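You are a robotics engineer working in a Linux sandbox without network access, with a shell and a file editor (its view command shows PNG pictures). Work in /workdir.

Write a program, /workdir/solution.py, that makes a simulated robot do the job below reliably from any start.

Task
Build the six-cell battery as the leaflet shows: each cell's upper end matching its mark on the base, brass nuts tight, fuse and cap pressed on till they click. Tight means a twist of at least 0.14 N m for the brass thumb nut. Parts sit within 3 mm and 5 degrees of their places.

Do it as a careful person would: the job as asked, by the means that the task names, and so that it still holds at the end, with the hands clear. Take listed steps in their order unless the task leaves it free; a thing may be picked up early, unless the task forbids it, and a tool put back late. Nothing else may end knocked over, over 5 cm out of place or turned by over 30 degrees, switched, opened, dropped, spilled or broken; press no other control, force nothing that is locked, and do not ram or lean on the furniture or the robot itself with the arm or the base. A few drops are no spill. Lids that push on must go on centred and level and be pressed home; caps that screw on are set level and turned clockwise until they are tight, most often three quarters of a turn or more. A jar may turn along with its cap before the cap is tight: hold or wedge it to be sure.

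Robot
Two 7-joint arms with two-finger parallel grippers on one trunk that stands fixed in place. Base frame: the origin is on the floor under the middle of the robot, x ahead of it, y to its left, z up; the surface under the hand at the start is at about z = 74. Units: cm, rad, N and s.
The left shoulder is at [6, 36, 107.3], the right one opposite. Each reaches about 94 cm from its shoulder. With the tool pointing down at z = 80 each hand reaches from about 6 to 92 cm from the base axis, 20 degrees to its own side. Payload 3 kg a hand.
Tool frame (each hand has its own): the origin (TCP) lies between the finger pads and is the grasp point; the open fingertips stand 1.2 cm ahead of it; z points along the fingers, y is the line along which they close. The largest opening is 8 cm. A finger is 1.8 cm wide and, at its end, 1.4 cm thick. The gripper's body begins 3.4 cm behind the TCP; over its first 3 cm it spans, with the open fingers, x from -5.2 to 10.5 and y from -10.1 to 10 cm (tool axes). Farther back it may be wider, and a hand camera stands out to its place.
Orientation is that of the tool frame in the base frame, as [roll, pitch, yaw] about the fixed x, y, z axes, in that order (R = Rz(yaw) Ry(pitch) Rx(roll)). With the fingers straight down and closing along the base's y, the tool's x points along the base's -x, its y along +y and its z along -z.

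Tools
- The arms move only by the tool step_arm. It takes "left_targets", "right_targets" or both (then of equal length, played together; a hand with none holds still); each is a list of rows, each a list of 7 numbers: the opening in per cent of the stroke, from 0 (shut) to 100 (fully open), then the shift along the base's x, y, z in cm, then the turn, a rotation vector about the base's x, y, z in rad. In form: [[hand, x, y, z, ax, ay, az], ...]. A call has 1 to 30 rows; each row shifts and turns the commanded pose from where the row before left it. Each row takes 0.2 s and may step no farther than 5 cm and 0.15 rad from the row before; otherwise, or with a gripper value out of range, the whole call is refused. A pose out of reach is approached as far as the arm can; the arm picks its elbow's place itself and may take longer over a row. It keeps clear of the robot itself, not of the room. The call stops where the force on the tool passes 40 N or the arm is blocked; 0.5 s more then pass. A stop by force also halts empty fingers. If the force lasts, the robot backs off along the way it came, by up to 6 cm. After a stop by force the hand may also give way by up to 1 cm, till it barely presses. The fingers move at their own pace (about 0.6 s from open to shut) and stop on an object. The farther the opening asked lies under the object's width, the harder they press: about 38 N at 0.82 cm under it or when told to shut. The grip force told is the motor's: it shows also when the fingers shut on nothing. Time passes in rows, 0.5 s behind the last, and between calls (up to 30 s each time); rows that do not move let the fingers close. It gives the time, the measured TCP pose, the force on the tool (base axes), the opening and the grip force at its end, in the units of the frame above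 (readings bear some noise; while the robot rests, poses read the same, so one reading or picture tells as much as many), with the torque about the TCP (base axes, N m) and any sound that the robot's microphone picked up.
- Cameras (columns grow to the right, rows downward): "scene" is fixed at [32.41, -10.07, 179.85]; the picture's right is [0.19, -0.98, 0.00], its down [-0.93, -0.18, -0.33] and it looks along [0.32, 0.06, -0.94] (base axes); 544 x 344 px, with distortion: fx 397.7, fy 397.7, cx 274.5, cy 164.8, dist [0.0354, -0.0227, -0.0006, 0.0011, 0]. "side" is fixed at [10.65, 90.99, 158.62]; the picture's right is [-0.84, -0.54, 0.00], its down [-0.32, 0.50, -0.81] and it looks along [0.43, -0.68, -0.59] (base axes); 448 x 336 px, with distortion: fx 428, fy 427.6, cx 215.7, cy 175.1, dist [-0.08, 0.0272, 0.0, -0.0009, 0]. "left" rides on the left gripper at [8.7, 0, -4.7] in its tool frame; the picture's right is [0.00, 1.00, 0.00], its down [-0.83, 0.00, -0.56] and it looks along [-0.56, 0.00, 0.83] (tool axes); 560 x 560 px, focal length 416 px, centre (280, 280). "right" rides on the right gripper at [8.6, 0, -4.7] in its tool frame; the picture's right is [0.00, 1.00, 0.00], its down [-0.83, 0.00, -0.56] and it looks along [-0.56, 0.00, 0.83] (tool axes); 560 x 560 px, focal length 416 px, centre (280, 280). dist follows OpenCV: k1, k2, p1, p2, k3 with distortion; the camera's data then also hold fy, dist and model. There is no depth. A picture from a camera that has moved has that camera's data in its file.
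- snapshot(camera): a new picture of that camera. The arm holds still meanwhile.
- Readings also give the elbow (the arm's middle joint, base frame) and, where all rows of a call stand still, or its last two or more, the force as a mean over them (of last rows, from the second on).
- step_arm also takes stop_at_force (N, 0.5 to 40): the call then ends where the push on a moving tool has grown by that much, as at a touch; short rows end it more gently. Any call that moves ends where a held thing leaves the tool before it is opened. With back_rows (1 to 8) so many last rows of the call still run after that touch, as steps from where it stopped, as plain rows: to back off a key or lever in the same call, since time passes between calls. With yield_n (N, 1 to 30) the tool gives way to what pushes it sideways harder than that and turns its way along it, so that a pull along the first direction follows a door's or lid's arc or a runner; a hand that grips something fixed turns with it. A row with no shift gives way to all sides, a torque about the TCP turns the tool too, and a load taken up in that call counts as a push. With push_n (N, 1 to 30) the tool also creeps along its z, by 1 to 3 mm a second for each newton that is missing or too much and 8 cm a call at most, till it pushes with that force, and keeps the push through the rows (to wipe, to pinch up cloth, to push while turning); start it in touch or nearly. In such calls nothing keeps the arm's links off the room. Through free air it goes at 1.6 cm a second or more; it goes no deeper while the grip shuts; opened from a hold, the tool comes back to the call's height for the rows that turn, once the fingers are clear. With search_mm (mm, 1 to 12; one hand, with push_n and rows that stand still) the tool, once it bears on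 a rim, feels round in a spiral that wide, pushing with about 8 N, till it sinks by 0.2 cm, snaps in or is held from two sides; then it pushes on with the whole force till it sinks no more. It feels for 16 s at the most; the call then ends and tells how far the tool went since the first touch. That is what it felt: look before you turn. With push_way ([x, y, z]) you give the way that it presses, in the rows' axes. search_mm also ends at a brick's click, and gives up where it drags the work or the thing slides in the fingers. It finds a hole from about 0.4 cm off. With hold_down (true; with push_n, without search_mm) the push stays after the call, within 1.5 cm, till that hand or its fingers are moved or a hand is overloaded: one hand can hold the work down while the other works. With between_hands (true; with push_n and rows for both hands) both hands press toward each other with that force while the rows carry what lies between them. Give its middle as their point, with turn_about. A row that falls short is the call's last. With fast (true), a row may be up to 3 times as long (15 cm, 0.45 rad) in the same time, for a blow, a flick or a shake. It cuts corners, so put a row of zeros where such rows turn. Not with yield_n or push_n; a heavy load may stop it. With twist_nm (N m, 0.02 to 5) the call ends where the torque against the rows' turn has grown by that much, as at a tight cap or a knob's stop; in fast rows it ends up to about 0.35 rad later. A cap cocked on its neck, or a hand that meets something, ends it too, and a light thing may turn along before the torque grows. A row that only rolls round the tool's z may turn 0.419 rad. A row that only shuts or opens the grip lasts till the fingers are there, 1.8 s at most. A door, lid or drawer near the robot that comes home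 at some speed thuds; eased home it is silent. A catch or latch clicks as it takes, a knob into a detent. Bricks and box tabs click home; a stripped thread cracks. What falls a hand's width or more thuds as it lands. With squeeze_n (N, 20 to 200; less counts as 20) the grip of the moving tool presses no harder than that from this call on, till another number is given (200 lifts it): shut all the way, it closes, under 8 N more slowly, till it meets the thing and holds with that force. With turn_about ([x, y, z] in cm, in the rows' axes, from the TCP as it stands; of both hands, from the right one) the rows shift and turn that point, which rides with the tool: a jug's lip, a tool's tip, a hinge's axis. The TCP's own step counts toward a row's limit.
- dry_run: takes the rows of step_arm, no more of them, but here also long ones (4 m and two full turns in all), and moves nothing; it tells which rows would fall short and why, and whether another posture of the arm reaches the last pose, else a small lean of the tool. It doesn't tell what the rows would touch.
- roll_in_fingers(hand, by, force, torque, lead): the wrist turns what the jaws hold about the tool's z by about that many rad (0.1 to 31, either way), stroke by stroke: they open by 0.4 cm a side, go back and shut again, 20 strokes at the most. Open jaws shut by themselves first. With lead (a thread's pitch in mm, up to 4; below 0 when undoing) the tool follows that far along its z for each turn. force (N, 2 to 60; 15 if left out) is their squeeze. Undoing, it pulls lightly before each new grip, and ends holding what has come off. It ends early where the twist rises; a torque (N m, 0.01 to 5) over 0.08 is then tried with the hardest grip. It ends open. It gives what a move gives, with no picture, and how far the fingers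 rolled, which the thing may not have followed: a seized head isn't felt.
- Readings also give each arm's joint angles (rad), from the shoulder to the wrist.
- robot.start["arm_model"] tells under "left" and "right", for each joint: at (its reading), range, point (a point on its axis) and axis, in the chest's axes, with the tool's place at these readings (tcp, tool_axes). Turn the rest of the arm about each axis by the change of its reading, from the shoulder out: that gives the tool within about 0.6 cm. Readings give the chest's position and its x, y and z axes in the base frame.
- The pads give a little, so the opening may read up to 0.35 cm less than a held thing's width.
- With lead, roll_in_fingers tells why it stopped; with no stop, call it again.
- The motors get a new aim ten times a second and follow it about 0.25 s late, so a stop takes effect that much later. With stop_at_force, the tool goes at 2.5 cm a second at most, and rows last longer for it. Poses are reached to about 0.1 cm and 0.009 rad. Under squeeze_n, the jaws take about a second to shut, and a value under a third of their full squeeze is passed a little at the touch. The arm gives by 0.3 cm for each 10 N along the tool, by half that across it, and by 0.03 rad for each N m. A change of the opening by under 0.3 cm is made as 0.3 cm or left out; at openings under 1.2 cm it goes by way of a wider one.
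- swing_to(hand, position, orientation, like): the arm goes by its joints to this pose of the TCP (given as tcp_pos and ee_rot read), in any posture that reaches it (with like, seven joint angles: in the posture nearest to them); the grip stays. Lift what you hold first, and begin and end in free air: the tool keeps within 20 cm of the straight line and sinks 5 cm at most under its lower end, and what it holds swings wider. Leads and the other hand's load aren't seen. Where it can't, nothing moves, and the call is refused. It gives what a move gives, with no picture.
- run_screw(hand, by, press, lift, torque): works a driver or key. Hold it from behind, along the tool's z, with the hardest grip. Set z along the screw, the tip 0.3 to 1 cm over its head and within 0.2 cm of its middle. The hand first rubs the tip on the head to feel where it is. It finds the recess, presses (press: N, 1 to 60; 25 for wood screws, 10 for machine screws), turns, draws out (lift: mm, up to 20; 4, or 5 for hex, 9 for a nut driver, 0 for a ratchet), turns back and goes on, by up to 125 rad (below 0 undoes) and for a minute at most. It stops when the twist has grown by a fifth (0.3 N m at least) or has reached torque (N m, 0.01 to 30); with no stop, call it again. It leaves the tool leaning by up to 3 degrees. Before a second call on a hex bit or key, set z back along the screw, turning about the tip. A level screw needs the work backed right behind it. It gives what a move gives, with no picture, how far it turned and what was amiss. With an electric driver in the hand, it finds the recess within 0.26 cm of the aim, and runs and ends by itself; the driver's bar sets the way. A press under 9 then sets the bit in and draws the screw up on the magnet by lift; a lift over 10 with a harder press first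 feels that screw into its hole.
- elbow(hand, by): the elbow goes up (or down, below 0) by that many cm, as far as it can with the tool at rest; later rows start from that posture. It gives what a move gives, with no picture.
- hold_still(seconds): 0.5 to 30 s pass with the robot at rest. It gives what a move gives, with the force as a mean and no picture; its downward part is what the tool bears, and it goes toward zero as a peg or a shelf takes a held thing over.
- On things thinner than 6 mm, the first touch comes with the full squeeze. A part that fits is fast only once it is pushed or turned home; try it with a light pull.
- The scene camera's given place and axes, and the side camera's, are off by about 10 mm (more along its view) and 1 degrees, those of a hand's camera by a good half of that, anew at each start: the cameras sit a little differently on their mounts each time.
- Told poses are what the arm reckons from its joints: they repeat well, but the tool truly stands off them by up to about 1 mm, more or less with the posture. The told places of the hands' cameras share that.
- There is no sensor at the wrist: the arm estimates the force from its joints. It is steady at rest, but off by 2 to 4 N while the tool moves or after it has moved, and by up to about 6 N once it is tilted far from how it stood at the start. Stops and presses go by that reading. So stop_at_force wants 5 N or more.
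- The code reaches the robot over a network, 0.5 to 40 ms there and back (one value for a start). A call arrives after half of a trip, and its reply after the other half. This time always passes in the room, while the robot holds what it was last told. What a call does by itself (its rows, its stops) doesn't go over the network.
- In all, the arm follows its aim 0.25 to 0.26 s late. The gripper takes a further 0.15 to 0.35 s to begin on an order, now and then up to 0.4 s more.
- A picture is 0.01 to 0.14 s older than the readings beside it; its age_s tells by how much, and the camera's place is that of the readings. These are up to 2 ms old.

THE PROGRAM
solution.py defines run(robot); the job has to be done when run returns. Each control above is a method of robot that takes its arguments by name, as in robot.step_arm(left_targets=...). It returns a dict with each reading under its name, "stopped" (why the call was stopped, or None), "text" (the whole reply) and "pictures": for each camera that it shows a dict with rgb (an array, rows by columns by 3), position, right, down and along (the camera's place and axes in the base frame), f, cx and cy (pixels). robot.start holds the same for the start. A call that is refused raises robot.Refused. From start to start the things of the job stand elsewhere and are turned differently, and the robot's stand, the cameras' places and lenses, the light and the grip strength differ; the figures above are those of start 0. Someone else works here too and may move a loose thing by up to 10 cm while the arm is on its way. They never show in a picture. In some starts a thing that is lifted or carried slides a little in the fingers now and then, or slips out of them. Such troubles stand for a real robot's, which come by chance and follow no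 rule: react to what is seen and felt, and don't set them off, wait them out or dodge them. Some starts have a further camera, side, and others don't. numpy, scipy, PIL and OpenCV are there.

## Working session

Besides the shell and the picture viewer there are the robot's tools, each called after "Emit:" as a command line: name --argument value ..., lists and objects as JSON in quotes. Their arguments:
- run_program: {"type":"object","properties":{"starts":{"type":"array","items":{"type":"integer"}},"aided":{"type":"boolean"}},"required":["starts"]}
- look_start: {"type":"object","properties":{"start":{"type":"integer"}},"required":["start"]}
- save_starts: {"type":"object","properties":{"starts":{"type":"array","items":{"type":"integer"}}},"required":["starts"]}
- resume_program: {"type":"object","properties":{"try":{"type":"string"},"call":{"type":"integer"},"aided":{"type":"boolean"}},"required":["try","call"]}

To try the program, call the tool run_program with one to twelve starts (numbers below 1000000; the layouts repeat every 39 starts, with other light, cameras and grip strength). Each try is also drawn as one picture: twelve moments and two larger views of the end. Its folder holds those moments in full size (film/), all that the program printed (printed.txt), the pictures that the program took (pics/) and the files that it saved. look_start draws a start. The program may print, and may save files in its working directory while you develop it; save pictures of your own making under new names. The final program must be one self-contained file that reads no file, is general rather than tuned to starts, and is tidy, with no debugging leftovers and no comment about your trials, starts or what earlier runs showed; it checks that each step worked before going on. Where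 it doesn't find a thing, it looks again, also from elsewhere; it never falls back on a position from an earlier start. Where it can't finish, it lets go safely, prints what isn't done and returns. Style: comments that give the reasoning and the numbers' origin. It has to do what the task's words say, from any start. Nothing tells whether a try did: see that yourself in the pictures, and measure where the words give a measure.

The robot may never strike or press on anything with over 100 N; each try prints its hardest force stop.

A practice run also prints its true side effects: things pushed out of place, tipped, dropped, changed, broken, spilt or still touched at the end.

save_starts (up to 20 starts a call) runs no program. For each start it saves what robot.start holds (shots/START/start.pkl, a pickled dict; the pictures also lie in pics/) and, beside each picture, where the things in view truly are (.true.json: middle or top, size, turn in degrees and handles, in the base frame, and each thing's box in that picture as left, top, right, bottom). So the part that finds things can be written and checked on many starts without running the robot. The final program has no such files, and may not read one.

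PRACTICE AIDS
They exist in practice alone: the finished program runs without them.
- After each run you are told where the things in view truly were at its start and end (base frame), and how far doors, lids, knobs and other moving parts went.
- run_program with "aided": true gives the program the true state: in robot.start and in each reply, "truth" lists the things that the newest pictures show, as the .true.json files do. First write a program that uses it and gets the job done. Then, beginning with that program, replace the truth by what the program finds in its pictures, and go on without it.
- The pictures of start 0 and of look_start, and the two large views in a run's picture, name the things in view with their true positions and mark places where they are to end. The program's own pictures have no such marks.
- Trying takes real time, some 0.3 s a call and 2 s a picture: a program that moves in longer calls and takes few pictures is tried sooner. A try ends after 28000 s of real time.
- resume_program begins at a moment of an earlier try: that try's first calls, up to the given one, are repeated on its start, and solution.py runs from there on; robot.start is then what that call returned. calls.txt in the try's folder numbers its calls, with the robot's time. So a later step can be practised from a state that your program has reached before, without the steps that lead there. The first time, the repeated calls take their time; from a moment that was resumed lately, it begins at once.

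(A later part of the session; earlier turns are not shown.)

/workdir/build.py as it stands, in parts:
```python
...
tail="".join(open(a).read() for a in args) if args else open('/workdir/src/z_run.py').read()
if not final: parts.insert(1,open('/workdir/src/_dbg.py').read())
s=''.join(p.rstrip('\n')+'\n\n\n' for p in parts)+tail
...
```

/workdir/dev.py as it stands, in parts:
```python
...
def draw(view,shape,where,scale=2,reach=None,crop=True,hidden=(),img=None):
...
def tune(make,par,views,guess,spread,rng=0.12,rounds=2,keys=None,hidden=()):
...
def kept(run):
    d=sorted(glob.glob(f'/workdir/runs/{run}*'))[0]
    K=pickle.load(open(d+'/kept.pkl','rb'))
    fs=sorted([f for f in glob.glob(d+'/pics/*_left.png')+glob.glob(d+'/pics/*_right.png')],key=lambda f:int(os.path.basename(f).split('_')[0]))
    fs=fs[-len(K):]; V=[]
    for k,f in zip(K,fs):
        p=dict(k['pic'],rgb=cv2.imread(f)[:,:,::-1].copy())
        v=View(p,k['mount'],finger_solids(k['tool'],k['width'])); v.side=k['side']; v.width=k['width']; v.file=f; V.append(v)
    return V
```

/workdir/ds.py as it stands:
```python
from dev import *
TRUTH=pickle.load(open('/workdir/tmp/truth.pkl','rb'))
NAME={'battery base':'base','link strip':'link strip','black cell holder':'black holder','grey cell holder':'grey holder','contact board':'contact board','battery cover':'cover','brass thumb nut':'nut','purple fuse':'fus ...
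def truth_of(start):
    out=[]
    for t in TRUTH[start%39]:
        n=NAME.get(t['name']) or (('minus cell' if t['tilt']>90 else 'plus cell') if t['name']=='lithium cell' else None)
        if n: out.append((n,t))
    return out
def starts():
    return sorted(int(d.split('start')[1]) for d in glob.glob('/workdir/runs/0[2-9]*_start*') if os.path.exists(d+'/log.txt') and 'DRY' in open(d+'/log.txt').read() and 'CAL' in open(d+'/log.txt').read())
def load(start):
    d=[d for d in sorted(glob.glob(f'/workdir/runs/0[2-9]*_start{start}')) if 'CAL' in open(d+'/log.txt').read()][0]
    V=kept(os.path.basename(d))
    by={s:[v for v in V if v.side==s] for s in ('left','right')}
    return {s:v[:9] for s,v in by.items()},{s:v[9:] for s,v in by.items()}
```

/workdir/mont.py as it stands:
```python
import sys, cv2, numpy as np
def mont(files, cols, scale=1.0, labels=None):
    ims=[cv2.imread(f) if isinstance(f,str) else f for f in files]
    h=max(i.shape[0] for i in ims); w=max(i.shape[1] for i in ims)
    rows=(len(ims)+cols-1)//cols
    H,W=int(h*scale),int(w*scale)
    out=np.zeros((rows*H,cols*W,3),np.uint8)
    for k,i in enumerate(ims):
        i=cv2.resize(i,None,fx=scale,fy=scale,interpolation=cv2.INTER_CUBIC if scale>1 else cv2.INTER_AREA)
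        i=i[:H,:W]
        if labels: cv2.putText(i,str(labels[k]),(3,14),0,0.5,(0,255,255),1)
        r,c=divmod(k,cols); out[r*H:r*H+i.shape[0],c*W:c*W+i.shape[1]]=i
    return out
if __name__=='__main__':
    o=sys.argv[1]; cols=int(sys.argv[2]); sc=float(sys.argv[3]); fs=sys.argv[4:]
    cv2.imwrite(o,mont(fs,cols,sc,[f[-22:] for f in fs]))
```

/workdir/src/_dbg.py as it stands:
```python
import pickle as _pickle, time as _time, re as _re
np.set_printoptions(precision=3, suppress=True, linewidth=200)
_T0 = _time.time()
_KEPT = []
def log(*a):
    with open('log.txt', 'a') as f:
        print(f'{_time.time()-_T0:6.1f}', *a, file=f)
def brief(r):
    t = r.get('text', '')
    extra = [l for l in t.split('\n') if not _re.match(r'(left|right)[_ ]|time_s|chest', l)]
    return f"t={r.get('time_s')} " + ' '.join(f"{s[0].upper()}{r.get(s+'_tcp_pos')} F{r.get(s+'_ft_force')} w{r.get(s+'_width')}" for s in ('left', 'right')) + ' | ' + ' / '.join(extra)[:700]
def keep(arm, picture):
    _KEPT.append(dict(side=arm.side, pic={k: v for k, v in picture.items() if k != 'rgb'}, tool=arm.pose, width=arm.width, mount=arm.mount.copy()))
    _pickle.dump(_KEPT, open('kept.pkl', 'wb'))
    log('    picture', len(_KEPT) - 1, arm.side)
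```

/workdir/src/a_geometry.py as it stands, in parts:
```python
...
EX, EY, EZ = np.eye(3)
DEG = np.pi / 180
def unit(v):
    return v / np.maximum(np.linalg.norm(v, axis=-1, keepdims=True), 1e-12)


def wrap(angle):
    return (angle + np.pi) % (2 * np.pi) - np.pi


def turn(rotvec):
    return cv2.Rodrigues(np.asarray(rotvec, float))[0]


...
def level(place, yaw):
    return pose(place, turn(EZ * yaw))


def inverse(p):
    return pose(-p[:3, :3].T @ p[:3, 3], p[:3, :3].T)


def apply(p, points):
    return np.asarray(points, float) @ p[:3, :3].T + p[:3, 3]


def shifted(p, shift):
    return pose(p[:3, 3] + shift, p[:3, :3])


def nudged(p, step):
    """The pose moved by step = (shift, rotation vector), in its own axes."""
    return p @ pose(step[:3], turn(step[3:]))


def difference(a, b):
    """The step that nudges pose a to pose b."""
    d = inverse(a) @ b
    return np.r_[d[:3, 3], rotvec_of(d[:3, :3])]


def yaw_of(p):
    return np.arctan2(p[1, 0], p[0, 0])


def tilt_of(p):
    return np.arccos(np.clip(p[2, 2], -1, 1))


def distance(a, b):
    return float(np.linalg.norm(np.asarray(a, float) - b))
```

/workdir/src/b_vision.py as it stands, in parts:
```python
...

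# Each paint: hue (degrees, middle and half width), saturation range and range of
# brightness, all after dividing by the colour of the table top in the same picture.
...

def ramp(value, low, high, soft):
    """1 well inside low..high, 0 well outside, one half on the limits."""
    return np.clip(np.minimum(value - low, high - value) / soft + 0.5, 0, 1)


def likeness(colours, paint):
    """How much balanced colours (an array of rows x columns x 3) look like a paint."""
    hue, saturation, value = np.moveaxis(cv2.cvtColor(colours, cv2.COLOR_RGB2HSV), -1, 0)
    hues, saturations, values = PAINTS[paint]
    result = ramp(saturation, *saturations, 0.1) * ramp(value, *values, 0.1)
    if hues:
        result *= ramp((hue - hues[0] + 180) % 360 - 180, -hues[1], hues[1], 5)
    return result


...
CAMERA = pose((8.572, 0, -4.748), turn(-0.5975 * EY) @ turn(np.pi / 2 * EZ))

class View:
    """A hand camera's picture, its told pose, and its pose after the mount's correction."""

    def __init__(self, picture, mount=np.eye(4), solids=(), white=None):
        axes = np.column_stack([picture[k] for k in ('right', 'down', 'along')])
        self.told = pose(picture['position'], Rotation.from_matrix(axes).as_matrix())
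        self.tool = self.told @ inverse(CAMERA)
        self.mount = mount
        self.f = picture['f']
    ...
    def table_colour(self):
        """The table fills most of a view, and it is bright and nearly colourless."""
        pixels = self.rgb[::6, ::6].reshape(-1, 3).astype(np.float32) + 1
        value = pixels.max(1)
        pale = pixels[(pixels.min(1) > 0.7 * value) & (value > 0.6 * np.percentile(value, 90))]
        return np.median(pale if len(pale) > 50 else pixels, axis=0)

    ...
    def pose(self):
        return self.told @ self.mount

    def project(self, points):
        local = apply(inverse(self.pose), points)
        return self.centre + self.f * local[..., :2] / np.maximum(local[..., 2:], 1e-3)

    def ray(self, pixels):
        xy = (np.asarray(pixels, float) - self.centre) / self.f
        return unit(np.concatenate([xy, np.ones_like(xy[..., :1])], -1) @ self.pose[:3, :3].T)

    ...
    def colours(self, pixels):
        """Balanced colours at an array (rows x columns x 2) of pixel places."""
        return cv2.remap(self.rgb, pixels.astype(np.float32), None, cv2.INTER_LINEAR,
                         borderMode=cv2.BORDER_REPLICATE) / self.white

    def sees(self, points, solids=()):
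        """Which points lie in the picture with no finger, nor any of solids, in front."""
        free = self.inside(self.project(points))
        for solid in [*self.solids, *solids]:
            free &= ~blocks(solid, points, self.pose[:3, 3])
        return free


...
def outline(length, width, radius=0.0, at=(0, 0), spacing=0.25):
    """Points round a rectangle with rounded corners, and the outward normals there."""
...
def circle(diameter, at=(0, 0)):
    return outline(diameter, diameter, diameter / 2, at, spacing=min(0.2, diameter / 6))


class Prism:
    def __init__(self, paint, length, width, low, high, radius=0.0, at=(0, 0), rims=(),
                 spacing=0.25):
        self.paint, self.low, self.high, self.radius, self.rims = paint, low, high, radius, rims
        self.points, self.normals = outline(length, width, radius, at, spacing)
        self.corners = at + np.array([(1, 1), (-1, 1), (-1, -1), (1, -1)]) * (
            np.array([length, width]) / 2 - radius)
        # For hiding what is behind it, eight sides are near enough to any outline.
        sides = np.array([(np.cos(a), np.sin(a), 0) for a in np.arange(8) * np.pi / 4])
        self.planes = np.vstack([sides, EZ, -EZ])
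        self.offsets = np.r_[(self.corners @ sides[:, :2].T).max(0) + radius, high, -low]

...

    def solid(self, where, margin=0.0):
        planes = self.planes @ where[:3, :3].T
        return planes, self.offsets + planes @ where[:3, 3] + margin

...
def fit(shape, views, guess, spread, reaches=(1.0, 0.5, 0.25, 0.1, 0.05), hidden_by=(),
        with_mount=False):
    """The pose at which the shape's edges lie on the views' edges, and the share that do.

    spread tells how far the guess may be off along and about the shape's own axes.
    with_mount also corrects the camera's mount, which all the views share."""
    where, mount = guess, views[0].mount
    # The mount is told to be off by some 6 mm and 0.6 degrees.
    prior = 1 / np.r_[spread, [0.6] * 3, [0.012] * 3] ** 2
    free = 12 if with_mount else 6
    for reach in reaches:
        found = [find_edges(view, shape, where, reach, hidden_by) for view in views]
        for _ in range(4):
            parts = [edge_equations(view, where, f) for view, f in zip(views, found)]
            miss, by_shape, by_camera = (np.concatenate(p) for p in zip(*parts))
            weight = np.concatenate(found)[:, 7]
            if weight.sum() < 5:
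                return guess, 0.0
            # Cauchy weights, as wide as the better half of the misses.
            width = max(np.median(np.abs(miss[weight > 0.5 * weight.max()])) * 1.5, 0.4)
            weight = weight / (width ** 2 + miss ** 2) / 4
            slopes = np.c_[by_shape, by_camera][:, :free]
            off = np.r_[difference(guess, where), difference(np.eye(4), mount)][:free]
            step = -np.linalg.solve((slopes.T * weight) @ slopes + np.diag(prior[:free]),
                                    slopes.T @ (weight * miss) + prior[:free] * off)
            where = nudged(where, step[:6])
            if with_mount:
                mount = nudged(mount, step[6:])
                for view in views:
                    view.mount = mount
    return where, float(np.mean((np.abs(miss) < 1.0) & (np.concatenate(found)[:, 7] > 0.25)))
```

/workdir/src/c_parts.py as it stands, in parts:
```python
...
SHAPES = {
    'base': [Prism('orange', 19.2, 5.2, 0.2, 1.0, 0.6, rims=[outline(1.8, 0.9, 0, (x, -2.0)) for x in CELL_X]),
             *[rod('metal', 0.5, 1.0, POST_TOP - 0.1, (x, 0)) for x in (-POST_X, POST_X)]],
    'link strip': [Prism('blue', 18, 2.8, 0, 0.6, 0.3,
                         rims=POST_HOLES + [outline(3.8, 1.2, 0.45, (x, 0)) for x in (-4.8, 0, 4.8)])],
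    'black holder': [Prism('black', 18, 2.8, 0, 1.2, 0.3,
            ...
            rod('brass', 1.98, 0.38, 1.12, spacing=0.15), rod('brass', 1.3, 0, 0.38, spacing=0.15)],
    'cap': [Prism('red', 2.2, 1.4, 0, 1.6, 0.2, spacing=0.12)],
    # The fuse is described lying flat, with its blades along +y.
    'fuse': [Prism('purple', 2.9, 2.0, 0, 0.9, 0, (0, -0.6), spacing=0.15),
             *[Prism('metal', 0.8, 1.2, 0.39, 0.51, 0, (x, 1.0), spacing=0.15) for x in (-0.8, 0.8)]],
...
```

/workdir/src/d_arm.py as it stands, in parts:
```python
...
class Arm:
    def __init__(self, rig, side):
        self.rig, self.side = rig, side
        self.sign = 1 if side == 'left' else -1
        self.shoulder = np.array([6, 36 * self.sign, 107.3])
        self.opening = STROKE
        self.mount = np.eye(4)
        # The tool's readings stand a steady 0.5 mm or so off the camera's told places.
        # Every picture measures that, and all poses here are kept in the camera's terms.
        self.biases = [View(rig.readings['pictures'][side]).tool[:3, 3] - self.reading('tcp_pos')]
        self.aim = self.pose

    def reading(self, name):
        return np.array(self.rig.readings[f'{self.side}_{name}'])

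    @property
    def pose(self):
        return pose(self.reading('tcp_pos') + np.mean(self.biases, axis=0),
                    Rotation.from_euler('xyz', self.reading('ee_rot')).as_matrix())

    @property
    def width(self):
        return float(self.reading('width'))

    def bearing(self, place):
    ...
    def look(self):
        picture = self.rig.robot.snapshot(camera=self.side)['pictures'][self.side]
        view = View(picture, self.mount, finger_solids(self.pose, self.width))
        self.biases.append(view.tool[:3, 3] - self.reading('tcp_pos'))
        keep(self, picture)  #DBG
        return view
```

```bash
cd /workdir; python3 - <<'E'
s=open('src/b_vision.py').read()
old=s[s.index('class View:'):s.index('    @property\n    def pose(self):')]
new='''def table_colour(images):
    """The commonest bright colour: the table top, which fills most of any view from above."""
    pixels = np.log(np.concatenate([rgb[::8, ::8].reshape(-1, 3) for rgb in images]) + 1.0)
    bright = pixels[pixels.mean(1) > np.percentile(pixels.mean(1), 40)]
    colour = np.median(bright, axis=0)
    for _ in range(4):
        colour = np.median(bright[np.ptp(bright - colour, axis=1) < 0.15], axis=0)
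    return np.exp(colour).astype(np.float32)


class Camera:
    """What is learnt about a hand camera: its mount's error and its idea of white."""

    def __init__(self):
        self.mount = np.eye(4)
        self.white = np.full(3, 160, np.float32)


class View:
    """A hand camera's picture, its told pose, and its pose after the mount's correction."""

    def __init__(self, picture, camera, solids=()):
        axes = np.column_stack([picture[k] for k in ('right', 'down', 'along')])
        self.told = pose(picture['position'], Rotation.from_matrix(axes).as_matrix())
        self.camera = camera
        self.f = picture['f']
        # The told centre counts from the picture's corner, arrays from the first pixel's middle.
        self.centre = np.array([picture['cx'], picture['cy']]) - 0.5
        self.rgb = picture['rgb']
        self.size = np.array(self.rgb.shape[1::-1])
        self.solids = list(solids)

    @property
    def tool(self):
        return self.told @ inverse(CAMERA)

'''
s=s.replace(old,new).replace('return self.told @ self.mount','return self.told @ self.camera.mount').replace('/ self.white','/ self.camera.white')
s=s.replace('where, mount = guess, views[0].mount','where, camera = guess, views[0].camera').replace('difference(np.eye(4), mount)]','difference(np.eye(4), camera.mount)]')
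s=s.replace('''                mount = nudged(mount, step[6:])
                for view in views:
                    view.mount = mount
''','''                camera.mount = nudged(camera.mount, step[6:])
''').replace('''    # The mount is told to be off by some 6 mm and 0.6 degrees.
    prior = 1 / np.r_[spread, [0.6] * 3, [0.012] * 3] ** 2''','''    # The mount is told to be off by some 6 mm, more along its view, and 0.6 degrees.
    prior = 1 / np.r_[spread, 0.6, 0.6, 1.0, [0.012] * 3] ** 2''')
s=s.replace('''    def solid(self, where, margin=0.0):''','''    def faces(self, spacing):
        """Rows of (point, outward normal) all over the prism, but not within its rims."""
        def within(xy, points, normals, margin):
            return np.all(xy @ normals.T < np.sum(points * normals, axis=1) + margin, axis=1)

        def spread(low, high):
            count = int((high - low) / spacing) + 1
            return low + (np.arange(count) + 0.5) / count * (high - low)

        xy = np.array(list(itertools.product(*map(spread, self.points.min(0), self.points.max(0)))))
        xy = xy[within(xy, self.points, self.normals, -0.05)]
        for rim in self.rims:
            xy = xy[~within(xy, *rim, 0.1)]
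        rows = [np.c_[xy, np.tile([z, 0, 0, up], (len(xy), 1))] for z, up in ((self.high, 1), (self.low, -1))]
        side = np.c_[self.points, self.normals][::max(int(spacing / self.spacing), 1)]
        rows += [np.insert(side, (2, 4), (z, 0), axis=1) for z in spread(self.low, self.high)]
        return np.vstack(rows)

    def solid(self, where, margin=0.0):''').replace('''        self.points, self.normals = outline(length, width, radius, at, spacing)
''','''        self.points, self.normals = outline(length, width, radius, at, spacing)
        self.spacing = spacing
''')
open('src/b_vision.py','w').write(s)
s=open('src/d_arm.py').read()
s=s.replace('self.mount = np.eye(4)','self.camera = Camera()').replace("View(rig.readings['pictures'][side]).tool","View(rig.readings['pictures'][side], self.camera).tool").replace('View(picture, self.mount,','View(picture, self.camera,')
open('src/d_arm.py','w').write(s)
s=open('src/_dbg.py').read().replace('mount=arm.mount.copy()','mount=arm.camera.mount.copy(), white=arm.camera.white')
open('src/_dbg.py','w').write(s)
s=open('dev.py').read()
s=s.replace("fs=fs[-len(K):]; V=[]","fs=fs[-len(K):]; V=[]; cams={'left':Camera(),'right':Camera()}").replace("v=View(p,k['mount'],","cams[k['side']].mount=k['mount']; cams[k['side']].white=k.get('white',cams[k['side']].white)\n        v=View(p,cams[k['side']],")
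open('dev.py','w').write(s)
s=open('ds.py').read()
s=s.replace("def load(start):","MOUNTS=pickle.load(open('/workdir/tmp/mounts.pkl','rb'))\ndef load(start,cal=True):").replace("    return {s:v[:9]","    for s,v in by.items():\n        v[0].camera.white=table_colour([x.rgb for x in v[:9]])\n        if cal and (start,s) in MOUNTS: v[0].camera.mount=MOUNTS[start,s]\n    return {s:v[:9]")
open('ds.py','w').write(s)
E
python3 - <<'E'
from ds import *
D={}
for s in starts():
    S,C=load(s); V=S['left']+S['right']+C['left']+C['right']
    print(s,S['left'][0].camera.white,S['right'][0].camera.white,end=' ')
    for n,t in truth_of(s):
        if t['tilt'] not in ((90,) if n=='fuse' else (0,180)): continue
        best=None
        for fl in ((0,np.pi) if n=='fuse' else (0,)):
            g=level([*t['centre'][:2],t['foot_top_z'][0]],t['yaw']*DEG+fl)
            w,q=fit(SHAPES[n],V,g,[.2,.2,.2,.01,.01,.02],(.3,.1))
            if best is None or q>best[1]: best=w,q
        w,q=best
        D.setdefault(('q',n),[]).append(q)
        for k,p in enumerate(SHAPES[n]):
            F=p.faces(0.3); P=apply(w,F[:,:3]); N=F[:,3:]@w[:3,:3].T
            for v in V:
                e=unit(v.pose[:3,3]-P); ok=(np.sum(e*N,1)>.35)
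                ok&=v.sees(P,[o.solid(w,-.04) for o in SHAPES[n] if o is not p])
                if ok.sum()<3: continue
                c=cv2.cvtColor(v.colours(v.project(P[ok])[None]),cv2.COLOR_RGB2HSV)[0]
                for top in (0,1):
                    m=(N[ok][:,2]>.5)==top
                    if m.sum()>2:
                        h=c[m]; h[:,0]=(h[:,0]+30)%360-30
                        D.setdefault((n,p.paint,top),[]).append(np.median(h,0))
    print()
for k,v in sorted(D.items(),key=str):
    v=np.array(v)
    if k[0]=='q': print(k,np.round(np.percentile(v,[0,10,50,100]),2))
    elif k[1]!='metal': print(k,len(v),*[np.round(np.percentile(v[:,i],[2,15,50,85,98]),2 if i else 0) for i in range(3)])
E
```

```text
39 [179. 172. 162.] [174. 170. 163.] 
40 [161. 160. 151.] [157. 147. 134.] 
41 [147. 143. 133.] [161. 153. 142.] 
42 [163. 162. 157.] [183. 173. 161.] 
43 [203. 190. 174.] [217. 202. 182.] 
44 [151. 149. 140.] [132. 127. 120.] 
45 [174. 162. 150.] [153. 144. 144.] 
46 [163. 153. 136.] [141. 133. 134.] 
47 [160. 153. 141.] [146. 144. 134.] 
48 [171. 164. 152.] [179. 137. 112.] 
49 [193. 189. 183.] [166. 164. 159.] 
50 [165. 161. 152.] [173. 165. 152.] 
51 [189. 186. 176.] [156. 147. 134.] 
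52 [169. 157. 142.] [159. 155. 140.] 
('base', 'orange', 0) 214 [18. 21. 22. 23. 24.] [0.47 0.69 0.77 0.8  0.83] [0.47 0.52 0.71 0.84 0.94]
('base', 'orange', 1) 412 [22. 23. 24. 24. 25.] [0.76 0.77 0.8  0.82 0.84] [0.93 0.98 1.05 1.11 1.16]
('black holder', 'black', 0) 179 [ 20.  26.  30.  38. 218.] [0.06 0.09 0.13 0.24 0.35] [0.12 0.13 0.15 0.19 0.22]
('black holder', 'black', 1) 235 [ 28. 215. 223. 229. 232.] [0.05 0.06 0.08 0.1  0.12] [0.21 0.23 0.25 0.27 0.33]
('cap', 'red', 0) 202 [-1. -0.  1.  3. 17.] [0.27 0.65 0.7  0.74 0.79] [0.4  0.47 0.55 0.63 0.73]
('cap', 'red', 1) 246 [-1. -0.  0.  1.  2.] [0.53 0.7  0.71 0.72 0.74] [0.69 0.77 0.85 0.9  0.96]
('contact board', 'black', 0) 148 [ 63. 113. 134. 145. 150.] [0.08 0.13 0.23 0.37 0.47] [0.08 0.1  0.12 0.14 0.21]
('contact board', 'black', 1) 146 [ 26. 162. 211. 225. 242.] [0.03 0.05 0.06 0.08 0.11] [0.19 0.21 0.23 0.27 0.31]
('contact board', 'brass', 0) 97 [46. 47. 47. 48. 50.] [0.66 0.7  0.76 0.78 0.8 ] [0.59 0.66 0.8  0.88 0.97]
('contact board', 'brass', 1) 104 [41. 42. 43. 44. 45.] [0.56 0.61 0.67 0.76 0.82] [0.61 0.71 0.78 0.85 0.95]
('contact board', 'green', 0) 155 [ 55.  91. 113. 132. 143.] [0.26 0.32 0.37 0.45 0.51] [0.25 0.29 0.34 0.41 0.47]
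('contact board', 'green', 1) 185 [138. 141. 143. 146. 147.] [0.34 0.46 0.54 0.57 0.6 ] [0.43 0.46 0.48 0.54 0.59]
('cover', 'orange', 0) 226 [19. 22. 23. 24. 24.] [0.57 0.73 0.81 0.85 0.88] [0.43 0.55 0.68 0.77 0.86]
('cover', 'orange', 1) 303 [21. 23. 24. 24. 25.] [0.69 0.77 0.79 0.81 0.83] [0.94 1.   1.05 1.12 1.2 ]
('fuse', 'purple', 0) 219 [268. 271. 274. 278. 285.] [0.12 0.2  0.4  0.56 0.6 ] [0.32 0.42 0.53 0.65 0.73]
('fuse', 'purple', 1) 297 [265. 271. 273. 273. 275.] [0.41 0.57 0.62 0.64 0.67] [0.68 0.75 0.82 0.88 1.  ]
('grey holder', 'grey', 0) 82 [ 30. 207. 222. 227. 237.] [0.01 0.03 0.09 0.11 0.12] [0.39 0.47 0.72 0.84 0.88]
('grey holder', 'grey', 1) 116 [217. 218. 220. 221. 222.] [0.08 0.09 0.1  0.11 0.12] [0.86 0.92 0.97 1.03 1.07]
('link strip', 'blue', 0) 156 [219. 220. 221. 224. 228.] [0.2  0.44 0.63 0.69 0.72] [0.33 0.42 0.51 0.65 0.79]
('link strip', 'blue', 1) 253 [219. 219. 220. 220. 221.] [0.63 0.67 0.7  0.71 0.73] [0.81 0.85 0.92 0.98 1.06]
('minus cell', 'black', 0) 1191 [ 23.  39.  83. 229. 259.] [0.03 0.05 0.1  0.25 0.38] [0.14 0.18 0.21 0.25 0.33]
('minus cell', 'black', 1) 1231 [ 25.  41. 206. 225. 245.] [0.03 0.04 0.05 0.08 0.19] [0.17 0.2  0.25 0.33 0.43]
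('minus cell', 'green', 0) 741 [ 97. 115. 122. 125. 128.] [0.41 0.45 0.48 0.49 0.52] [0.34 0.47 0.57 0.64 0.7 ]
('minus cell', 'red', 0) 741 [ 35.  37.  38.  40. 100.] [0.29 0.31 0.33 0.35 0.46] [0.49 0.67 0.75 0.83 0.89]
('nut', 'brass', 0) 832 [33. 38. 40. 42. 49.] [0.21 0.51 0.69 0.74 0.8 ] [0.45 0.52 0.61 0.78 1.03]
('nut', 'brass', 1) 971 [37. 41. 42. 44. 47.] [0.49 0.66 0.71 0.74 0.77] [0.56 0.65 0.79 1.1  1.41]
('plus cell', 'black', 0) 653 [ 32.  48.  82. 119. 137.] [0.04 0.07 0.12 0.2  0.39] [0.13 0.16 0.22 0.29 0.48]
('plus cell', 'green', 0) 663 [118. 124. 127. 129. 132.] [0.34 0.4  0.45 0.48 0.5 ] [0.44 0.51 0.59 0.66 0.75]
('plus cell', 'red', 0) 1125 [0. 1. 3. 5. 9.] [0.59 0.68 0.75 0.79 0.82] [0.65 0.74 0.86 0.97 1.06]
('plus cell', 'red', 1) 1328 [-2.  1.  2.  2.  3.] [0.5  0.61 0.71 0.77 0.8 ] [0.76 0.83 0.9  0.97 1.06]
('q', 'base') [0.65 0.66 0.73 0.82]
('q', 'black holder') [0.6  0.64 0.84 0.89]
('q', 'cap') [0.4  0.63 0.78 0.89]
('q', 'contact board') [0.65 0.65 0.75 0.8 ]
('q', 'cover') [0.73 0.77 0.84 0.93]
('q', 'fuse') [0.63 0.66 0.72 0.79]
('q', 'grey holder') [0.69 0.7  0.72 0.81]
('q', 'link strip') [0.76 0.76 0.84 0.91]
('q', 'minus cell') [0.37 0.47 0.5  0.61]
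('q', 'nut') [0.6  0.68 0.76 0.9 ]
('q', 'plus cell') [0.41 0.48 0.54 0.71]
```

```bash
cd /workdir; python3 mont.py tmp/m.png 4 0.6 $(ls runs/021_start48/pics/*_right.png | sort -t/ -k4 -n | sed -n '1p;3p;6p;9p'); python3 - <<'E'
from ds import *
def fuse(L=2.9,H=2.0,T=.9,r=0.05): return [Prism('purple', L, H, 0, T, r, (0, -0.6), spacing=0.15)]
def blades(bw=.8,bx=.8,bl=1.2): return fuse(**P)+[Prism('metal', bw, bl, 0.39, 0.51, 0, (x, .4+bl/2), spacing=0.15) for x in (-bx, bx)]
def cap(L=2.2,W=1.4,H=1.6,r=.2): return [Prism('red', L, W, 0, H, r, spacing=0.12)]
for s in (39,41,42,47,51):
    S,C=load(s); V=C['left']+C['right']
    for n,t in truth_of(s):
        for side in C:
            V=C[side]
            if n=='fuse' and s in(39,41,42):
                w=max([fit(SHAPES[n],V,level([*t['centre'][:2],t['foot_top_z'][0]],t['yaw']*DEG+fl),[.3,.3,.3,.01,.01,.05],(.5,.2,.1)) for fl in (0,np.pi)],key=lambda r:r[1])[0]
                P,w=tune(fuse,dict(L=2.9,H=2,T=.9,r=.05),V,w,[.3,.3,.3,.01,.01,.05],rounds=1)
            if n=='cap' and s in(39,51):
                tune(cap,dict(L=2.2,W=1.4,H=1.6,r=.2),V,level([*t['centre'][:2],t['foot_top_z'][0]],t['yaw']*DEG),[.3,.3,.3,.01,.01,.05],rounds=1,rng=.18)
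V=kept('018'); 
for v in V: v.camera.white=table_colour([V[0].rgb]); 
print(V[0].camera.white)
ims=[]
w,q=fit(SHAPES['fuse'],V[:2],level([44.957,-17.99,73.975],-40.2*DEG),[.3,.3,.3,.03,.03,.05],(.3,.1,.05)); print(w[:3,3],q)
h=inverse(V[2].tool)@w
for v in (V[0],V[2],V[3],V[4],V[8]):
    g=w if v is V[0] else v.tool@h
    w2,q=fit(SHAPES['fuse'],[v],g,[.3,.3,.3,.05,.02,.02],(.2,.1,.05)); print(difference(g,w2),q)
    ims.append(cv2.resize(draw(v,SHAPES['fuse'],w2,3),(330,220)))
m=cv2.imread('tmp/m.png'); r=np.hstack(ims); m=cv2.resize(m,(r.shape[1],int(m.shape[0]*r.shape[1]/m.shape[1]))); cv2.imwrite('tmp/m.png',np.vstack([m,r]))
E
```

```text
{'L': 2.84, 'H': 1.96, 'T': 0.78, 'r': 0.15} q 0.86 cost 0.384 [83.907  3.124 74.049] [ -1.046   0.477 159.869]
{'L': 2.82, 'H': 1.94, 'T': 0.82, 'r': 0.01} q 0.82 cost 0.499 [83.847  3.012 73.942] [ -0.234  -0.578 160.071]
{'L': 2.14, 'W': 1.34, 'H': 1.54, 'r': 0.17} q 0.98 cost 0.254 [64.142  5.311 74.007] [-0.338 -0.41  99.406]
{'L': 2.14, 'W': 1.34, 'H': 1.54, 'r': 0.17} q 0.98 cost 0.401 [64.133  5.154 73.972] [-0.223 -0.717 99.41 ]
{'L': 2.82, 'H': 1.92, 'T': 0.82, 'r': 0.05} q 0.82 cost 0.372 [70.529 10.084 74.023] [   1.025   -1.298 -102.299]
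{'L': 2.78, 'H': 1.92, 'T': 0.78, 'r': 0.05} q 0.8 cost 0.431 [70.436 10.168 73.979] [   1.151   -0.907 -102.496]
{'L': 2.82, 'H': 1.92, 'T': 0.82, 'r': 0.09} q 0.83 cost 0.442 [56.168 11.898 74.047] [ 0.094 -0.127 11.543]
{'L': 2.82, 'H': 1.92, 'T': 0.84, 'r': 0.05} q 0.82 cost 0.399 [56.21  11.959 74.103] [ 0.587 -0.547 11.117]
{'L': 2.14, 'W': 1.37, 'H': 1.51, 'r': 0.17} q 0.96 cost 0.263 [72.049  7.353 74.166] [ 0.422 -0.604 43.947]
{'L': 2.14, 'W': 1.34, 'H': 1.51, 'r': 0.14} q 0.93 cost 0.292 [71.91   7.399 74.027] [ 0.024 -0.649 43.846]
[150. 142. 133.]
[ 44.999 -17.864  73.991] 0.5373134328358209
[-0.001  0.046 -0.02   0.004  0.005 -0.002] 0.8125
[-0.     0.343  0.004  0.016  0.012 -0.004] 0.4716981132075472
[ 0.     0.038  0.058 -0.006  0.013 -0.003] 0.3269230769230769
[-0.001  0.624 -0.031  0.044  0.012 -0.004] 0.5454545454545454
[-0.001  0.537 -0.02   0.041  0.011 -0.003] 0.5471698113207547
```

View /workdir/tmp/m.png

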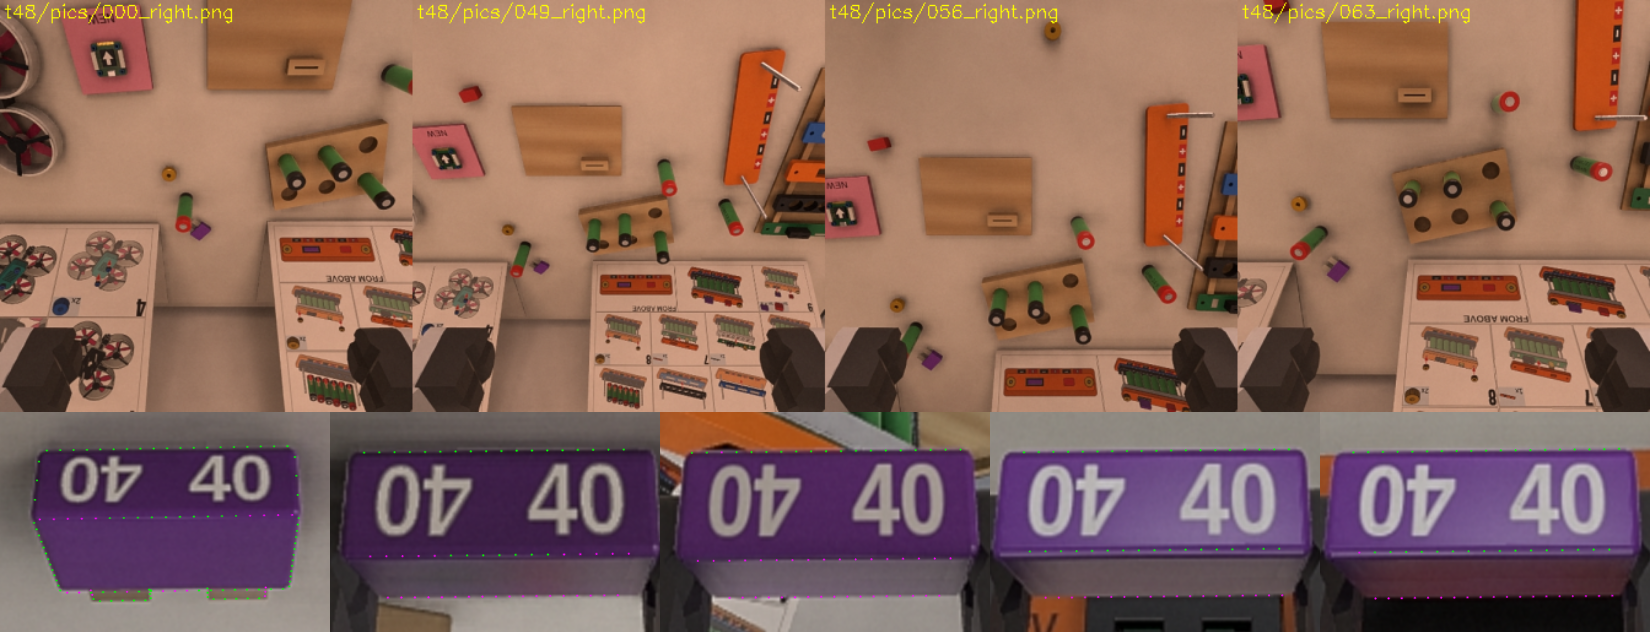

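```bash
cd /workdir; python3 - <<'E'
s=open('src/b_vision.py').read()
old=s[s.index('# Each paint:'):s.index('def ramp')]
new='''# Each paint: hue (degrees, middle and half width), range of saturation and range of
# brightness, all after dividing by the table top's colour as the same camera sees it.
PAINTS = {
    'orange': ((23, 8), (0.58, 1.1), (0.25, 9)),
    'red': ((0, 11), (0.48, 1.1), (0.15, 9)),
    'brass': ((43, 9), (0.52, 1.1), (0.20, 9)),
    'green': ((133, 27), (0.28, 1.1), (0.12, 9)),
    'blue': ((220, 12), (0.42, 1.1), (0.18, 9)),
    'purple': ((272, 18), (0.28, 1.1), (0.18, 9)),
    'wood': ((37, 11), (0.22, 0.60), (0.20, 9)),
    'black': (None, (-1, 0.40), (-1, 0.42)),
    'grey': ((220, 40), (0.05, 0.22), (0.50, 9)),
    'metal': (None, (-1, 0.25), (0.30, 9)),
}


'''
s=s.replace(old,new).replace('''    result = ramp(saturation, *saturations, 0.1) * ramp(value, *values, 0.1)''','''    result = ramp(saturation, *saturations, 0.06) * ramp(value, *values, 0.1)''')
open('src/b_vision.py','w').write(s)
s=open('src/c_parts.py').read()
s=s.replace("Prism('red', 2.2, 1.4, 0, 1.6, 0.2, spacing=0.12)","Prism('red', 2.15, 1.35, 0.03, 1.56, 0.17, spacing=0.12)").replace("Prism('purple', 2.9, 2.0, 0, 0.9, 0, (0, -0.6), spacing=0.15)","Prism('purple', 2.85, 1.95, 0.03, 0.87, 0.05, (0, -0.6), spacing=0.15)")
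s=s.rstrip('\n')+'''
STRIPS = ('link strip', 'black holder', 'grey holder', 'contact board', 'cover')
CELLS = ('plus cell', 'minus cell')
ROUND = (*CELLS, 'nut')
# These look different end for end.
ONE_WAY = ('base', 'contact board', 'cover', 'fuse')
FACES = {name: [prism.faces(0.25) for prism in shape] for name, shape in SHAPES.items()}
SURFACE = {name: np.vstack(faces)[:, :3] for name, faces in FACES.items()}
# The middle of each part's main body.
MIDDLE = {name: FACES[name][name in CELLS][:, :3].mean(0).round(2) for name in SHAPES}
'''
open('src/c_parts.py','w').write(s)
E
git init -q 2>/dev/null; printf 'runs\nshots\ntmp\npics\nstart0\n*.png\n*.pkl\n__pycache__\n' > .gitignore; git add -A >/dev/null; git -c user.name=a -c user.email=a@b commit -qm wip
mv src/d_arm.py src/f_arm.py
cat > src/d_find.py <<'E'
# ---------------------------------------------------------------------------
# Finding the parts
# ---------------------------------------------------------------------------

TABLE = 74.0
# Maps of the bench: rows run along x, columns along y.
MAP_CORNER, MAP_STEP, MAP_SIZE = np.array([24.0, -63.0]), 0.3, (290, 440)

# What gives a part away from above: its paint, the length and width of that patch, and
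# the patch's possible heights over the table (strips may lie on the tray's 1.4 cm rails).
SIGNS = {
    'base': ('orange', 19.2, 5.2, (1.0,)),
    'link strip': ('blue', 18, 2.8, (0.6, 1.3, 2.0)),
    'black holder': ('black', 18, 2.8, (1.2, 1.9, 2.6)),
    'grey holder': ('grey', 18, 2.8, (1.2, 1.9, 2.6)),
    'contact board': ('green', 18, 2.4, (0.2, 0.9, 1.6)),
    'cover': ('orange', 18.4, 3.2, (1.0, 1.7, 2.4)),
    'plus cell': ('green', 2.0, 2.0, (3.8,)),
    'minus cell': ('green', 2.0, 2.0, (3.8,)),
    'nut': ('brass', 1.8, 1.8, (0.9, 1.5)),
    'cap': ('red', 2.2, 1.5, (1.1, 1.7)),
    'fuse': ('purple', 2.9, 2.0, (0.6, 1.2)),
}


def on_map(view, image, z):
    """An image of a view, as it would lie on the level plane at height z."""
    camera = np.array([[view.f, 0, view.centre[0]], [0, view.f, view.centre[1]], [0, 0, 1]])
    plane = np.column_stack([MAP_STEP * EY, MAP_STEP * EX, np.r_[MAP_CORNER, z] - view.pose[:3, 3]])
    return cv2.warpPerspective(image, camera @ view.pose[:3, :3].T @ plane, MAP_SIZE[::-1],
                               flags=cv2.INTER_LINEAR | cv2.WARP_INVERSE_MAP)


def past_fingers(view):
    """An image that is 1 where the view looks past the fingers."""
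    pixels = np.stack(np.meshgrid(*[np.linspace(3, n - 4, 70) for n in view.size]), -1)
    free = view.sees(view.pose[:3, 3] + 30 * view.ray(pixels)).astype(np.float32)
    return cv2.resize(cv2.erode(free, np.ones((3, 3))), tuple(view.size))


def paint_maps(views, paint, heights):
    """For each height, the share of the views that see the paint at each place."""
    sums = np.zeros((len(heights), *MAP_SIZE, 2), np.float32)
    for view in views:
        free = past_fingers(view)
        image = np.dstack([likeness(view.rgb / view.camera.white, paint) * free, free])
        sums += [on_map(view, image, TABLE + height) for height in heights]
    return sums[..., 0] / np.maximum(sums[..., 1], 2)


def proposals(views, name, sign=None, count=4):
    """The likeliest (middle, yaw) of patches that have the paint inside and not round them."""
    paint, length, width, heights = sign or SIGNS[name]
    span = np.arange(-int(length / 2 / MAP_STEP) - 5, int(length / 2 / MAP_STEP) + 6) * MAP_STEP
    x, y = np.meshgrid(span, span, indexing='ij')
    yaws = np.arange(0, np.pi, 1.3 / length) if length > width else [0]
    best = np.zeros(MAP_SIZE, np.float32)
    found = np.zeros((*MAP_SIZE, 2))
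    for height, image in zip(heights, paint_maps(views, paint, heights)):
        for yaw in yaws:
            outside = np.maximum(np.abs(x * np.cos(yaw) + y * np.sin(yaw)) - length / 2,
                                 np.abs(y * np.cos(yaw) - x * np.sin(yaw)) - width / 2)
            patch, ring = outside < 0, (outside > 0.4) & (outside < 1.2)
            score = cv2.filter2D(image, -1, patch / patch.sum() - ring / ring.sum())
            found[score > best] = height, yaw
            best = np.maximum(best, score)
    for _ in range(count):
        peak = np.unravel_index(best.argmax(), MAP_SIZE)
        if best[peak] < 0.08:
            return
        yield np.r_[MAP_CORNER + MAP_STEP * np.array(peak), TABLE + found[peak][0]], found[peak][1]
        cv2.circle(best, (int(peak[1]), int(peak[0])), int((1.3 + length / 4) / MAP_STEP), 0, -1)


def painted_share(name, views, where):
    """How much of the part's surface shows its own paint, if the part is there."""
    shape, shares = SHAPES[name], [np.zeros(1)]
    solids = [prism.solid(where, -0.04) for prism in shape]
    for k, faces in enumerate(FACES[name]):
        faces = faces[::len(faces) // 300 + 1]
        points, normals = apply(where, faces[:, :3]), faces[:, 3:] @ where[:3, :3].T
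        for view in views:
            seen = points[np.sum(unit(view.pose[:3, 3] - points) * normals, axis=1) > 0.3]
            seen = seen[view.sees(seen, solids[:k] + solids[k + 1:])]
            if len(seen):
                shares.append(likeness(view.colours(view.project(seen)[None]), shape[k].paint)[0])
    return float(np.concatenate(shares).mean())


def best_views(views, name, where, count=6):
    """The views that show a part largest and whole."""
    points = apply(where, SURFACE[name][::len(SURFACE[name]) // 30])
    merit = [view.sees(points).mean() ** 2 / distance(view.pose[:3, 3], where[:3, 3]) for view in views]
    return [views[k] for k in np.argsort(merit)[::-1][:count] if merit[k] > 0.2 * max(merit)]


def about_middle(name, where, rotvec):
    return where @ pose(MIDDLE[name]) @ pose(axes=turn(rotvec)) @ pose(-MIDDLE[name])


def match(name, views, guess, reach=1.0, good=0.55):
    """The part's pose near a guess, and a score from 0 to 1 for its edges and paint.

    Parts may lean on an edge of the furniture, so leaning guesses are tried as well."""
    views = best_views(views, name, guess)
    if len(views) < 2:
        return guess, 0.0
    tip = 0.01 if name in (*CELLS, 'base') else 0.25
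    spread = [reach, reach, reach, tip, tip, 0.001 if name in ROUND else 0.2]
    leans = [EX * 0]
    if name in STRIPS:
        leans += [EX * a for a in (0.5, -0.5, 1.0, -1.0)] + [EY * 0.15, EY * -0.15]
    elif tip > 0.1:
        leans += [turn(EZ * a) @ EX * 0.5 for a in np.arange(6) * np.pi / 3]
    best = guess, 0.0

    def attempt(start, reaches):
        where, share = fit(SHAPES[name], views, start, spread, reaches)
        return where, share * painted_share(name, views, where)

    for lean in leans:
        tried = [attempt(about_middle(name, guess, lean), reach * np.array([1, 0.6, 0.3, 0.1]))]
        if name in ONE_WAY:
            tried.append(attempt(about_middle(name, tried[0][0], np.pi * EZ), (0.3, 0.1)))
        best = max(best, *tried, key=lambda result: result[1])
        if best[1] > good or best[1] < 0.03:
            break
    return best


def search(name, views, count=1, taken=()):
    """Up to count (pose, score) of a kind of part, none of them on the points in taken."""
    found = []
    for middle, yaw in proposals(views, name, count=8 if name in CELLS else count + 3):
        if any(np.linalg.norm(points - middle, axis=1).min() < 0.8 for points in taken):
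            continue
        guess = level(middle, yaw) @ pose(-MIDDLE[name])
        if name in (*STRIPS, 'base'):
            guess = shifted(guess, -EZ * MIDDLE[name][2])
        found.append(match(name, views, guess, 1.0 if name in (*STRIPS, 'base') else 0.5))
        if sum(score > 0.55 for _, score in found) >= count:
            break
    return sorted(found, key=lambda result: -result[1])
E
cat > tfind.py <<'E'
from ds import *
import time
names=[a for a in sys.argv[1:] if not a.isdigit()] or list(SHAPES)
for s in [int(a) for a in sys.argv[1:] if a.isdigit()] or starts():
    S,C=load(s); V=S['left']+S['right']; t0=time.time(); out=[]
    for n in names:
        T=[t for m,t in truth_of(s) if m==n]
        F=search(n,V,len(T))
        o=[]
        for k,(w,sc) in enumerate(F):
            c=apply(w,(SURFACE[n].min(0)+SURFACE[n].max(0))/2)
            t=min(T,key=lambda t:distance(t['centre'],c)); d=distance(t['centre'],c)
            dy=wrap(yaw_of(w)-t['yaw']*DEG)/DEG
            if n not in ONE_WAY: dy=(dy+90)%180-90
            if n in ROUND: dy=0
            tt=abs(t['tilt']-90) if n=='fuse' else t['tilt']%180
            bad=d>.35 or abs(dy)>5 or abs(tilt_of(w)/DEG-tt)>6
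            if k<len(T): o.append(f"{sc:.2f}"+(f"!d{d:.1f}y{dy:.0f}t{tilt_of(w)/DEG:.0f}/{tt}" if bad else ''))
            elif k==len(T): o.append(f"({sc:.2f}{'s' if d<1 else ''})")
        if len(F)<len(T): o.append('MISSING')
        out.append(n[:4]+' '+','.join(o))
    print(s,' '.join(out),f'{time.time()-t0:.0f}s',flush=True)
E
python3 tfind.py
```

```text
39 base 0.59!d0.1y-180t0/0 link 0.88 blac 0.55!d0.1y0t14/0 grey 0.77 cont 0.01!d16.9y-27t12/36,(0.01) cove 0.77 plus 0.61,0.61,0.21!d0.9y0t1/0,(0.07) minu 0.45,0.44,0.44,(0.06) nut 0.83,0.74,(0.49) cap 0.84 fuse 0.83 11s
40 base 0.57!d0.1y180t0/0 link 0.94 blac 0.62!d0.1y-0t16/4 grey 0.31!d1.6y-1t7/6,(0.22) cont 0.60 cove 0.79!d0.0y-180t1/0 plus 0.48,0.05!d27.7y0t0/0,0.01!d10.4y0t0/0,(0.01) minu 0.14!d0.8y0t0/0,0.13!d0.8y0t0/0,0.12!d0.7y0t0/0,(0.03) nut 0.77,0.71!d0.5y0t34/0 cap 0.77 fuse 0.87 12s
41 base 0.49!d0.1y180t0/0,(0.10) link 0.95 blac 0.71!d0.3y0t15/0,(0.24) grey 0.90 cont 0.70 cove 0.84 plus 0.52,0.47,0.44,(0.07) minu 0.30,0.28,0.28,(0.03) nut 0.72,0.71 cap 0.76 fuse 0.76 11s
42 base 0.56!d0.1y-180t0/0 link 0.89 blac 0.57!d0.2y-0t20/6 grey 0.82,(0.35) cont 0.66 cove 0.79 plus 0.51,0.48,0.07!d19.4y0t0/0,(0.02) minu 0.38,0.37,0.15!d1.0y0t0/0,(0.02) nut 0.80,0.52,(0.45) cap 0.87 fuse 0.81 12s
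43 base 0.54!d0.1y-180t0/0,(0.13) link 0.86 blac 0.83 grey 0.70 cont 0.63 cove 0.66!d0.1y-0t15/0 plus 0.54,0.47,0.05!d27.7y0t0/0,(0.02) minu 0.32,0.15!d0.5y0t0/0,0.12!d0.9y0t0/0,(0.03) nut 0.56!d42.1y0t46/0,0.52,(0.43s) cap 0.87 fuse 0.56 12s
44 base 0.53!d0.3y-180t1/0,(0.16) link 0.92 blac 0.88 grey 0.87 cont 0.66 cove 0.75 plus 0.54,0.45,0.08!d9.1y0t0/0,(0.03) minu 0.37,0.35,0.14!d1.1y0t1/0,(0.04) nut 0.77,0.55!d0.2y0t26/0 cap 0.90 fuse 0.76 10s
45 base 0.48!d0.0y180t0/0,(0.13) link 0.82 blac 0.59!d0.4y-0t22/4 grey 0.83 cont 0.57 cove 0.66!d0.2y-0t12/0 plus 0.39,0.26,0.04!d18.6y0t0/0,(0.02) minu 0.24,0.16!d0.4y0t0/0,0.13!d0.8y0t0/0,(0.03) nut 0.69,0.50!d0.4y0t31/0,(0.43) cap 0.50!d70.9y-69t32/0,(0.42s) fuse 0.78 13s
46 base 0.65 link 0.91 blac 0.90 grey 0.27!d20.3y89t27/33,(0.27) cont 0.65 cove 0.75 plus 0.46,0.45,0.07!d21.7y0t0/0,(0.02) minu 0.31,0.14!d0.9y0t0/0,0.13!d0.8y0t0/0,(0.02) nut 0.73!d0.1y0t7/0,0.65!d0.1y0t8/0 cap 0.85 fuse 0.79!d0.1y0t11/3 12s
47 base 0.53!d0.1y-180t0/0,(0.12) link 0.93 blac 0.96 grey 0.89 cont 0.68 cove 0.73 plus 0.05!d39.1y0t0/0,0.03!d20.5y0t0/0,0.02!d26.0y0t0/0,(0.02) minu 0.37,0.34,0.13!d0.7y0t0/0,(0.02) nut 0.76,0.70 cap 0.80 fuse 0.81 10s
48 base 0.55!d0.1y-180t0/0 link 0.91 blac 0.89 grey 0.87 cont 0.68 cove 0.81 plus 0.55,0.46,0.04!d17.4y0t0/0,(0.01) minu 0.18,0.12!d1.0y0t0/0,0.12,(0.04) nut 0.73!d0.6y0t33/0,0.69!d0.1y0t7/0 cap 0.95 fuse 0.69 10s
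49 base 0.52!d0.2y-180t0/0,(0.09) link 0.85 blac 0.72 grey 0.76 cont 0.60 cove 0.83 plus 0.63,0.18!d0.9y0t0/0,0.06!d28.9y0t0/0,(0.02) minu 0.36,0.17!d1.0y0t0/0,0.15!d0.9y0t0/0,(0.04) nut 0.81!d0.4y0t35/0,0.71 cap 0.83 fuse 0.77 10s
50 base 0.50!d0.1y-180t0/0,(0.10) link 0.83 blac 0.58!d0.2y-0t10/3 grey 0.84 cont 0.60 cove 0.92 plus 0.56,0.47,0.07!d32.5y0t0/0,(0.03) minu 0.34,0.31,0.14!d0.8y0t1/0,(0.04) nut 0.69!d0.1y0t9/0,0.64!d0.5y0t34/0 cap 0.88 fuse 0.75 10s
51 base 0.45!d0.1y-180t0/0,(0.14) link 0.91 blac 0.73!d0.3y-0t14/0 grey 0.87 cont 0.67 cove 0.80 plus 0.61,0.41,0.38,(0.04) minu 0.35,0.35,0.32,(0.04) nut 0.74,0.66 cap 0.71 fuse 0.71 10s
52 base 0.55!d0.1y-180t0/0,(0.12) link 0.83 blac 0.61!d0.4y-0t24/0 grey 0.77 cont 0.62 cove 0.82 plus 0.52,0.05!d15.4y0t0/0,0.03!d13.2y0t0/0,(0.02) minu 0.16!d0.4y0t0/0,0.15!d0.9y0t0/0,0.13!d0.8y0t1/0,(0.04) nut 0.85,0.76 cap 0.61!d73.9y10t28/0,(0.41s) fuse 0.83 11sbash: git: command not found
bash: git: command not found
```

```bash
cd /workdir; python3 - <<'E'
from ds import *
S,C=load(39); V=S['left']+S['right']
t=[t for n,t in truth_of(39) if n=='base'][0]
g=level([*t['centre'][:2],74],t['yaw']*DEG)
B=best_views(V,'base',g); print(MIDDLE)
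ims=[]
for gg in (g,about_middle('base',g,np.pi*EZ)):
    w,q=fit(SHAPES['base'],B,gg,[1,1,1,.01,.01,.2],(.3,.1)); print(w[:3,3],q,painted_share('base',B,w))
    ims.append(cv2.resize(draw(B[0],SHAPES['base'],w,3),(700,350)))
row=[np.hstack(ims)]
ims=[]
for s,p,h in ((40,'grey',1.2),(46,'grey',1.2),(39,'green',.9)):
    S,C=load(s); V=S['left']+S['right']
    m=paint_maps(V,p,[h])[0]; ims.append(cv2.cvtColor((m*255).astype(np.uint8),8))
r=np.hstack(ims); row.append(cv2.resize(r,(1400,int(r.shape[0]*1400/r.shape[1]))))
ims=[]
for s,n in ((40,'grey holder'),(46,'grey holder'),(39,'contact board')):
    S,C=load(s); V=S['left']+S['right']
    t=[t for m,t in truth_of(s) if m==n][0]
    v=best_views(V,n,level(t['centre'],t['yaw']*DEG))[0]; c=v.project(np.array(t['centre'])).astype(int)
    im=cv2.getRectSubPix(v.rgb[:,:,::-1].copy(),(233,160),tuple(map(float,c))); ims.append(cv2.resize(im,(467,320)))
row.append(np.hstack(ims)[:,:1400])
cv2.imwrite('tmp/m.png',np.vstack(row))
E
```

```text
{'base': array([0.  , 0.27, 0.6 ]), 'link strip': array([-0. ,  0. ,  0.3]), 'black holder': array([-0. ,  0. ,  0.6]), 'grey holder': array([-0. ,  0. ,  0.6]), 'contact board': array([-0. ,  0. ,  0.1]), 'cover': array([-0.17, -0.  ,  0.5 ]), 'plus cell': array([-0. ,  0. ,  3.5]), 'minus cell': array([-0. ,  0. ,  3.5]), 'nut': array([-0.  , -0.  ,  1.17]), 'cap': array([0. , 0. , 0.8]), 'fuse': array([-0.  , -0.6 ,  0.45])}
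[73.287 -0.974 73.88 ] 0.8673919435460159 0.9440146425701652
[73.58  -0.955 74.207] 0.28091872791519434 0.8547272025336978
```

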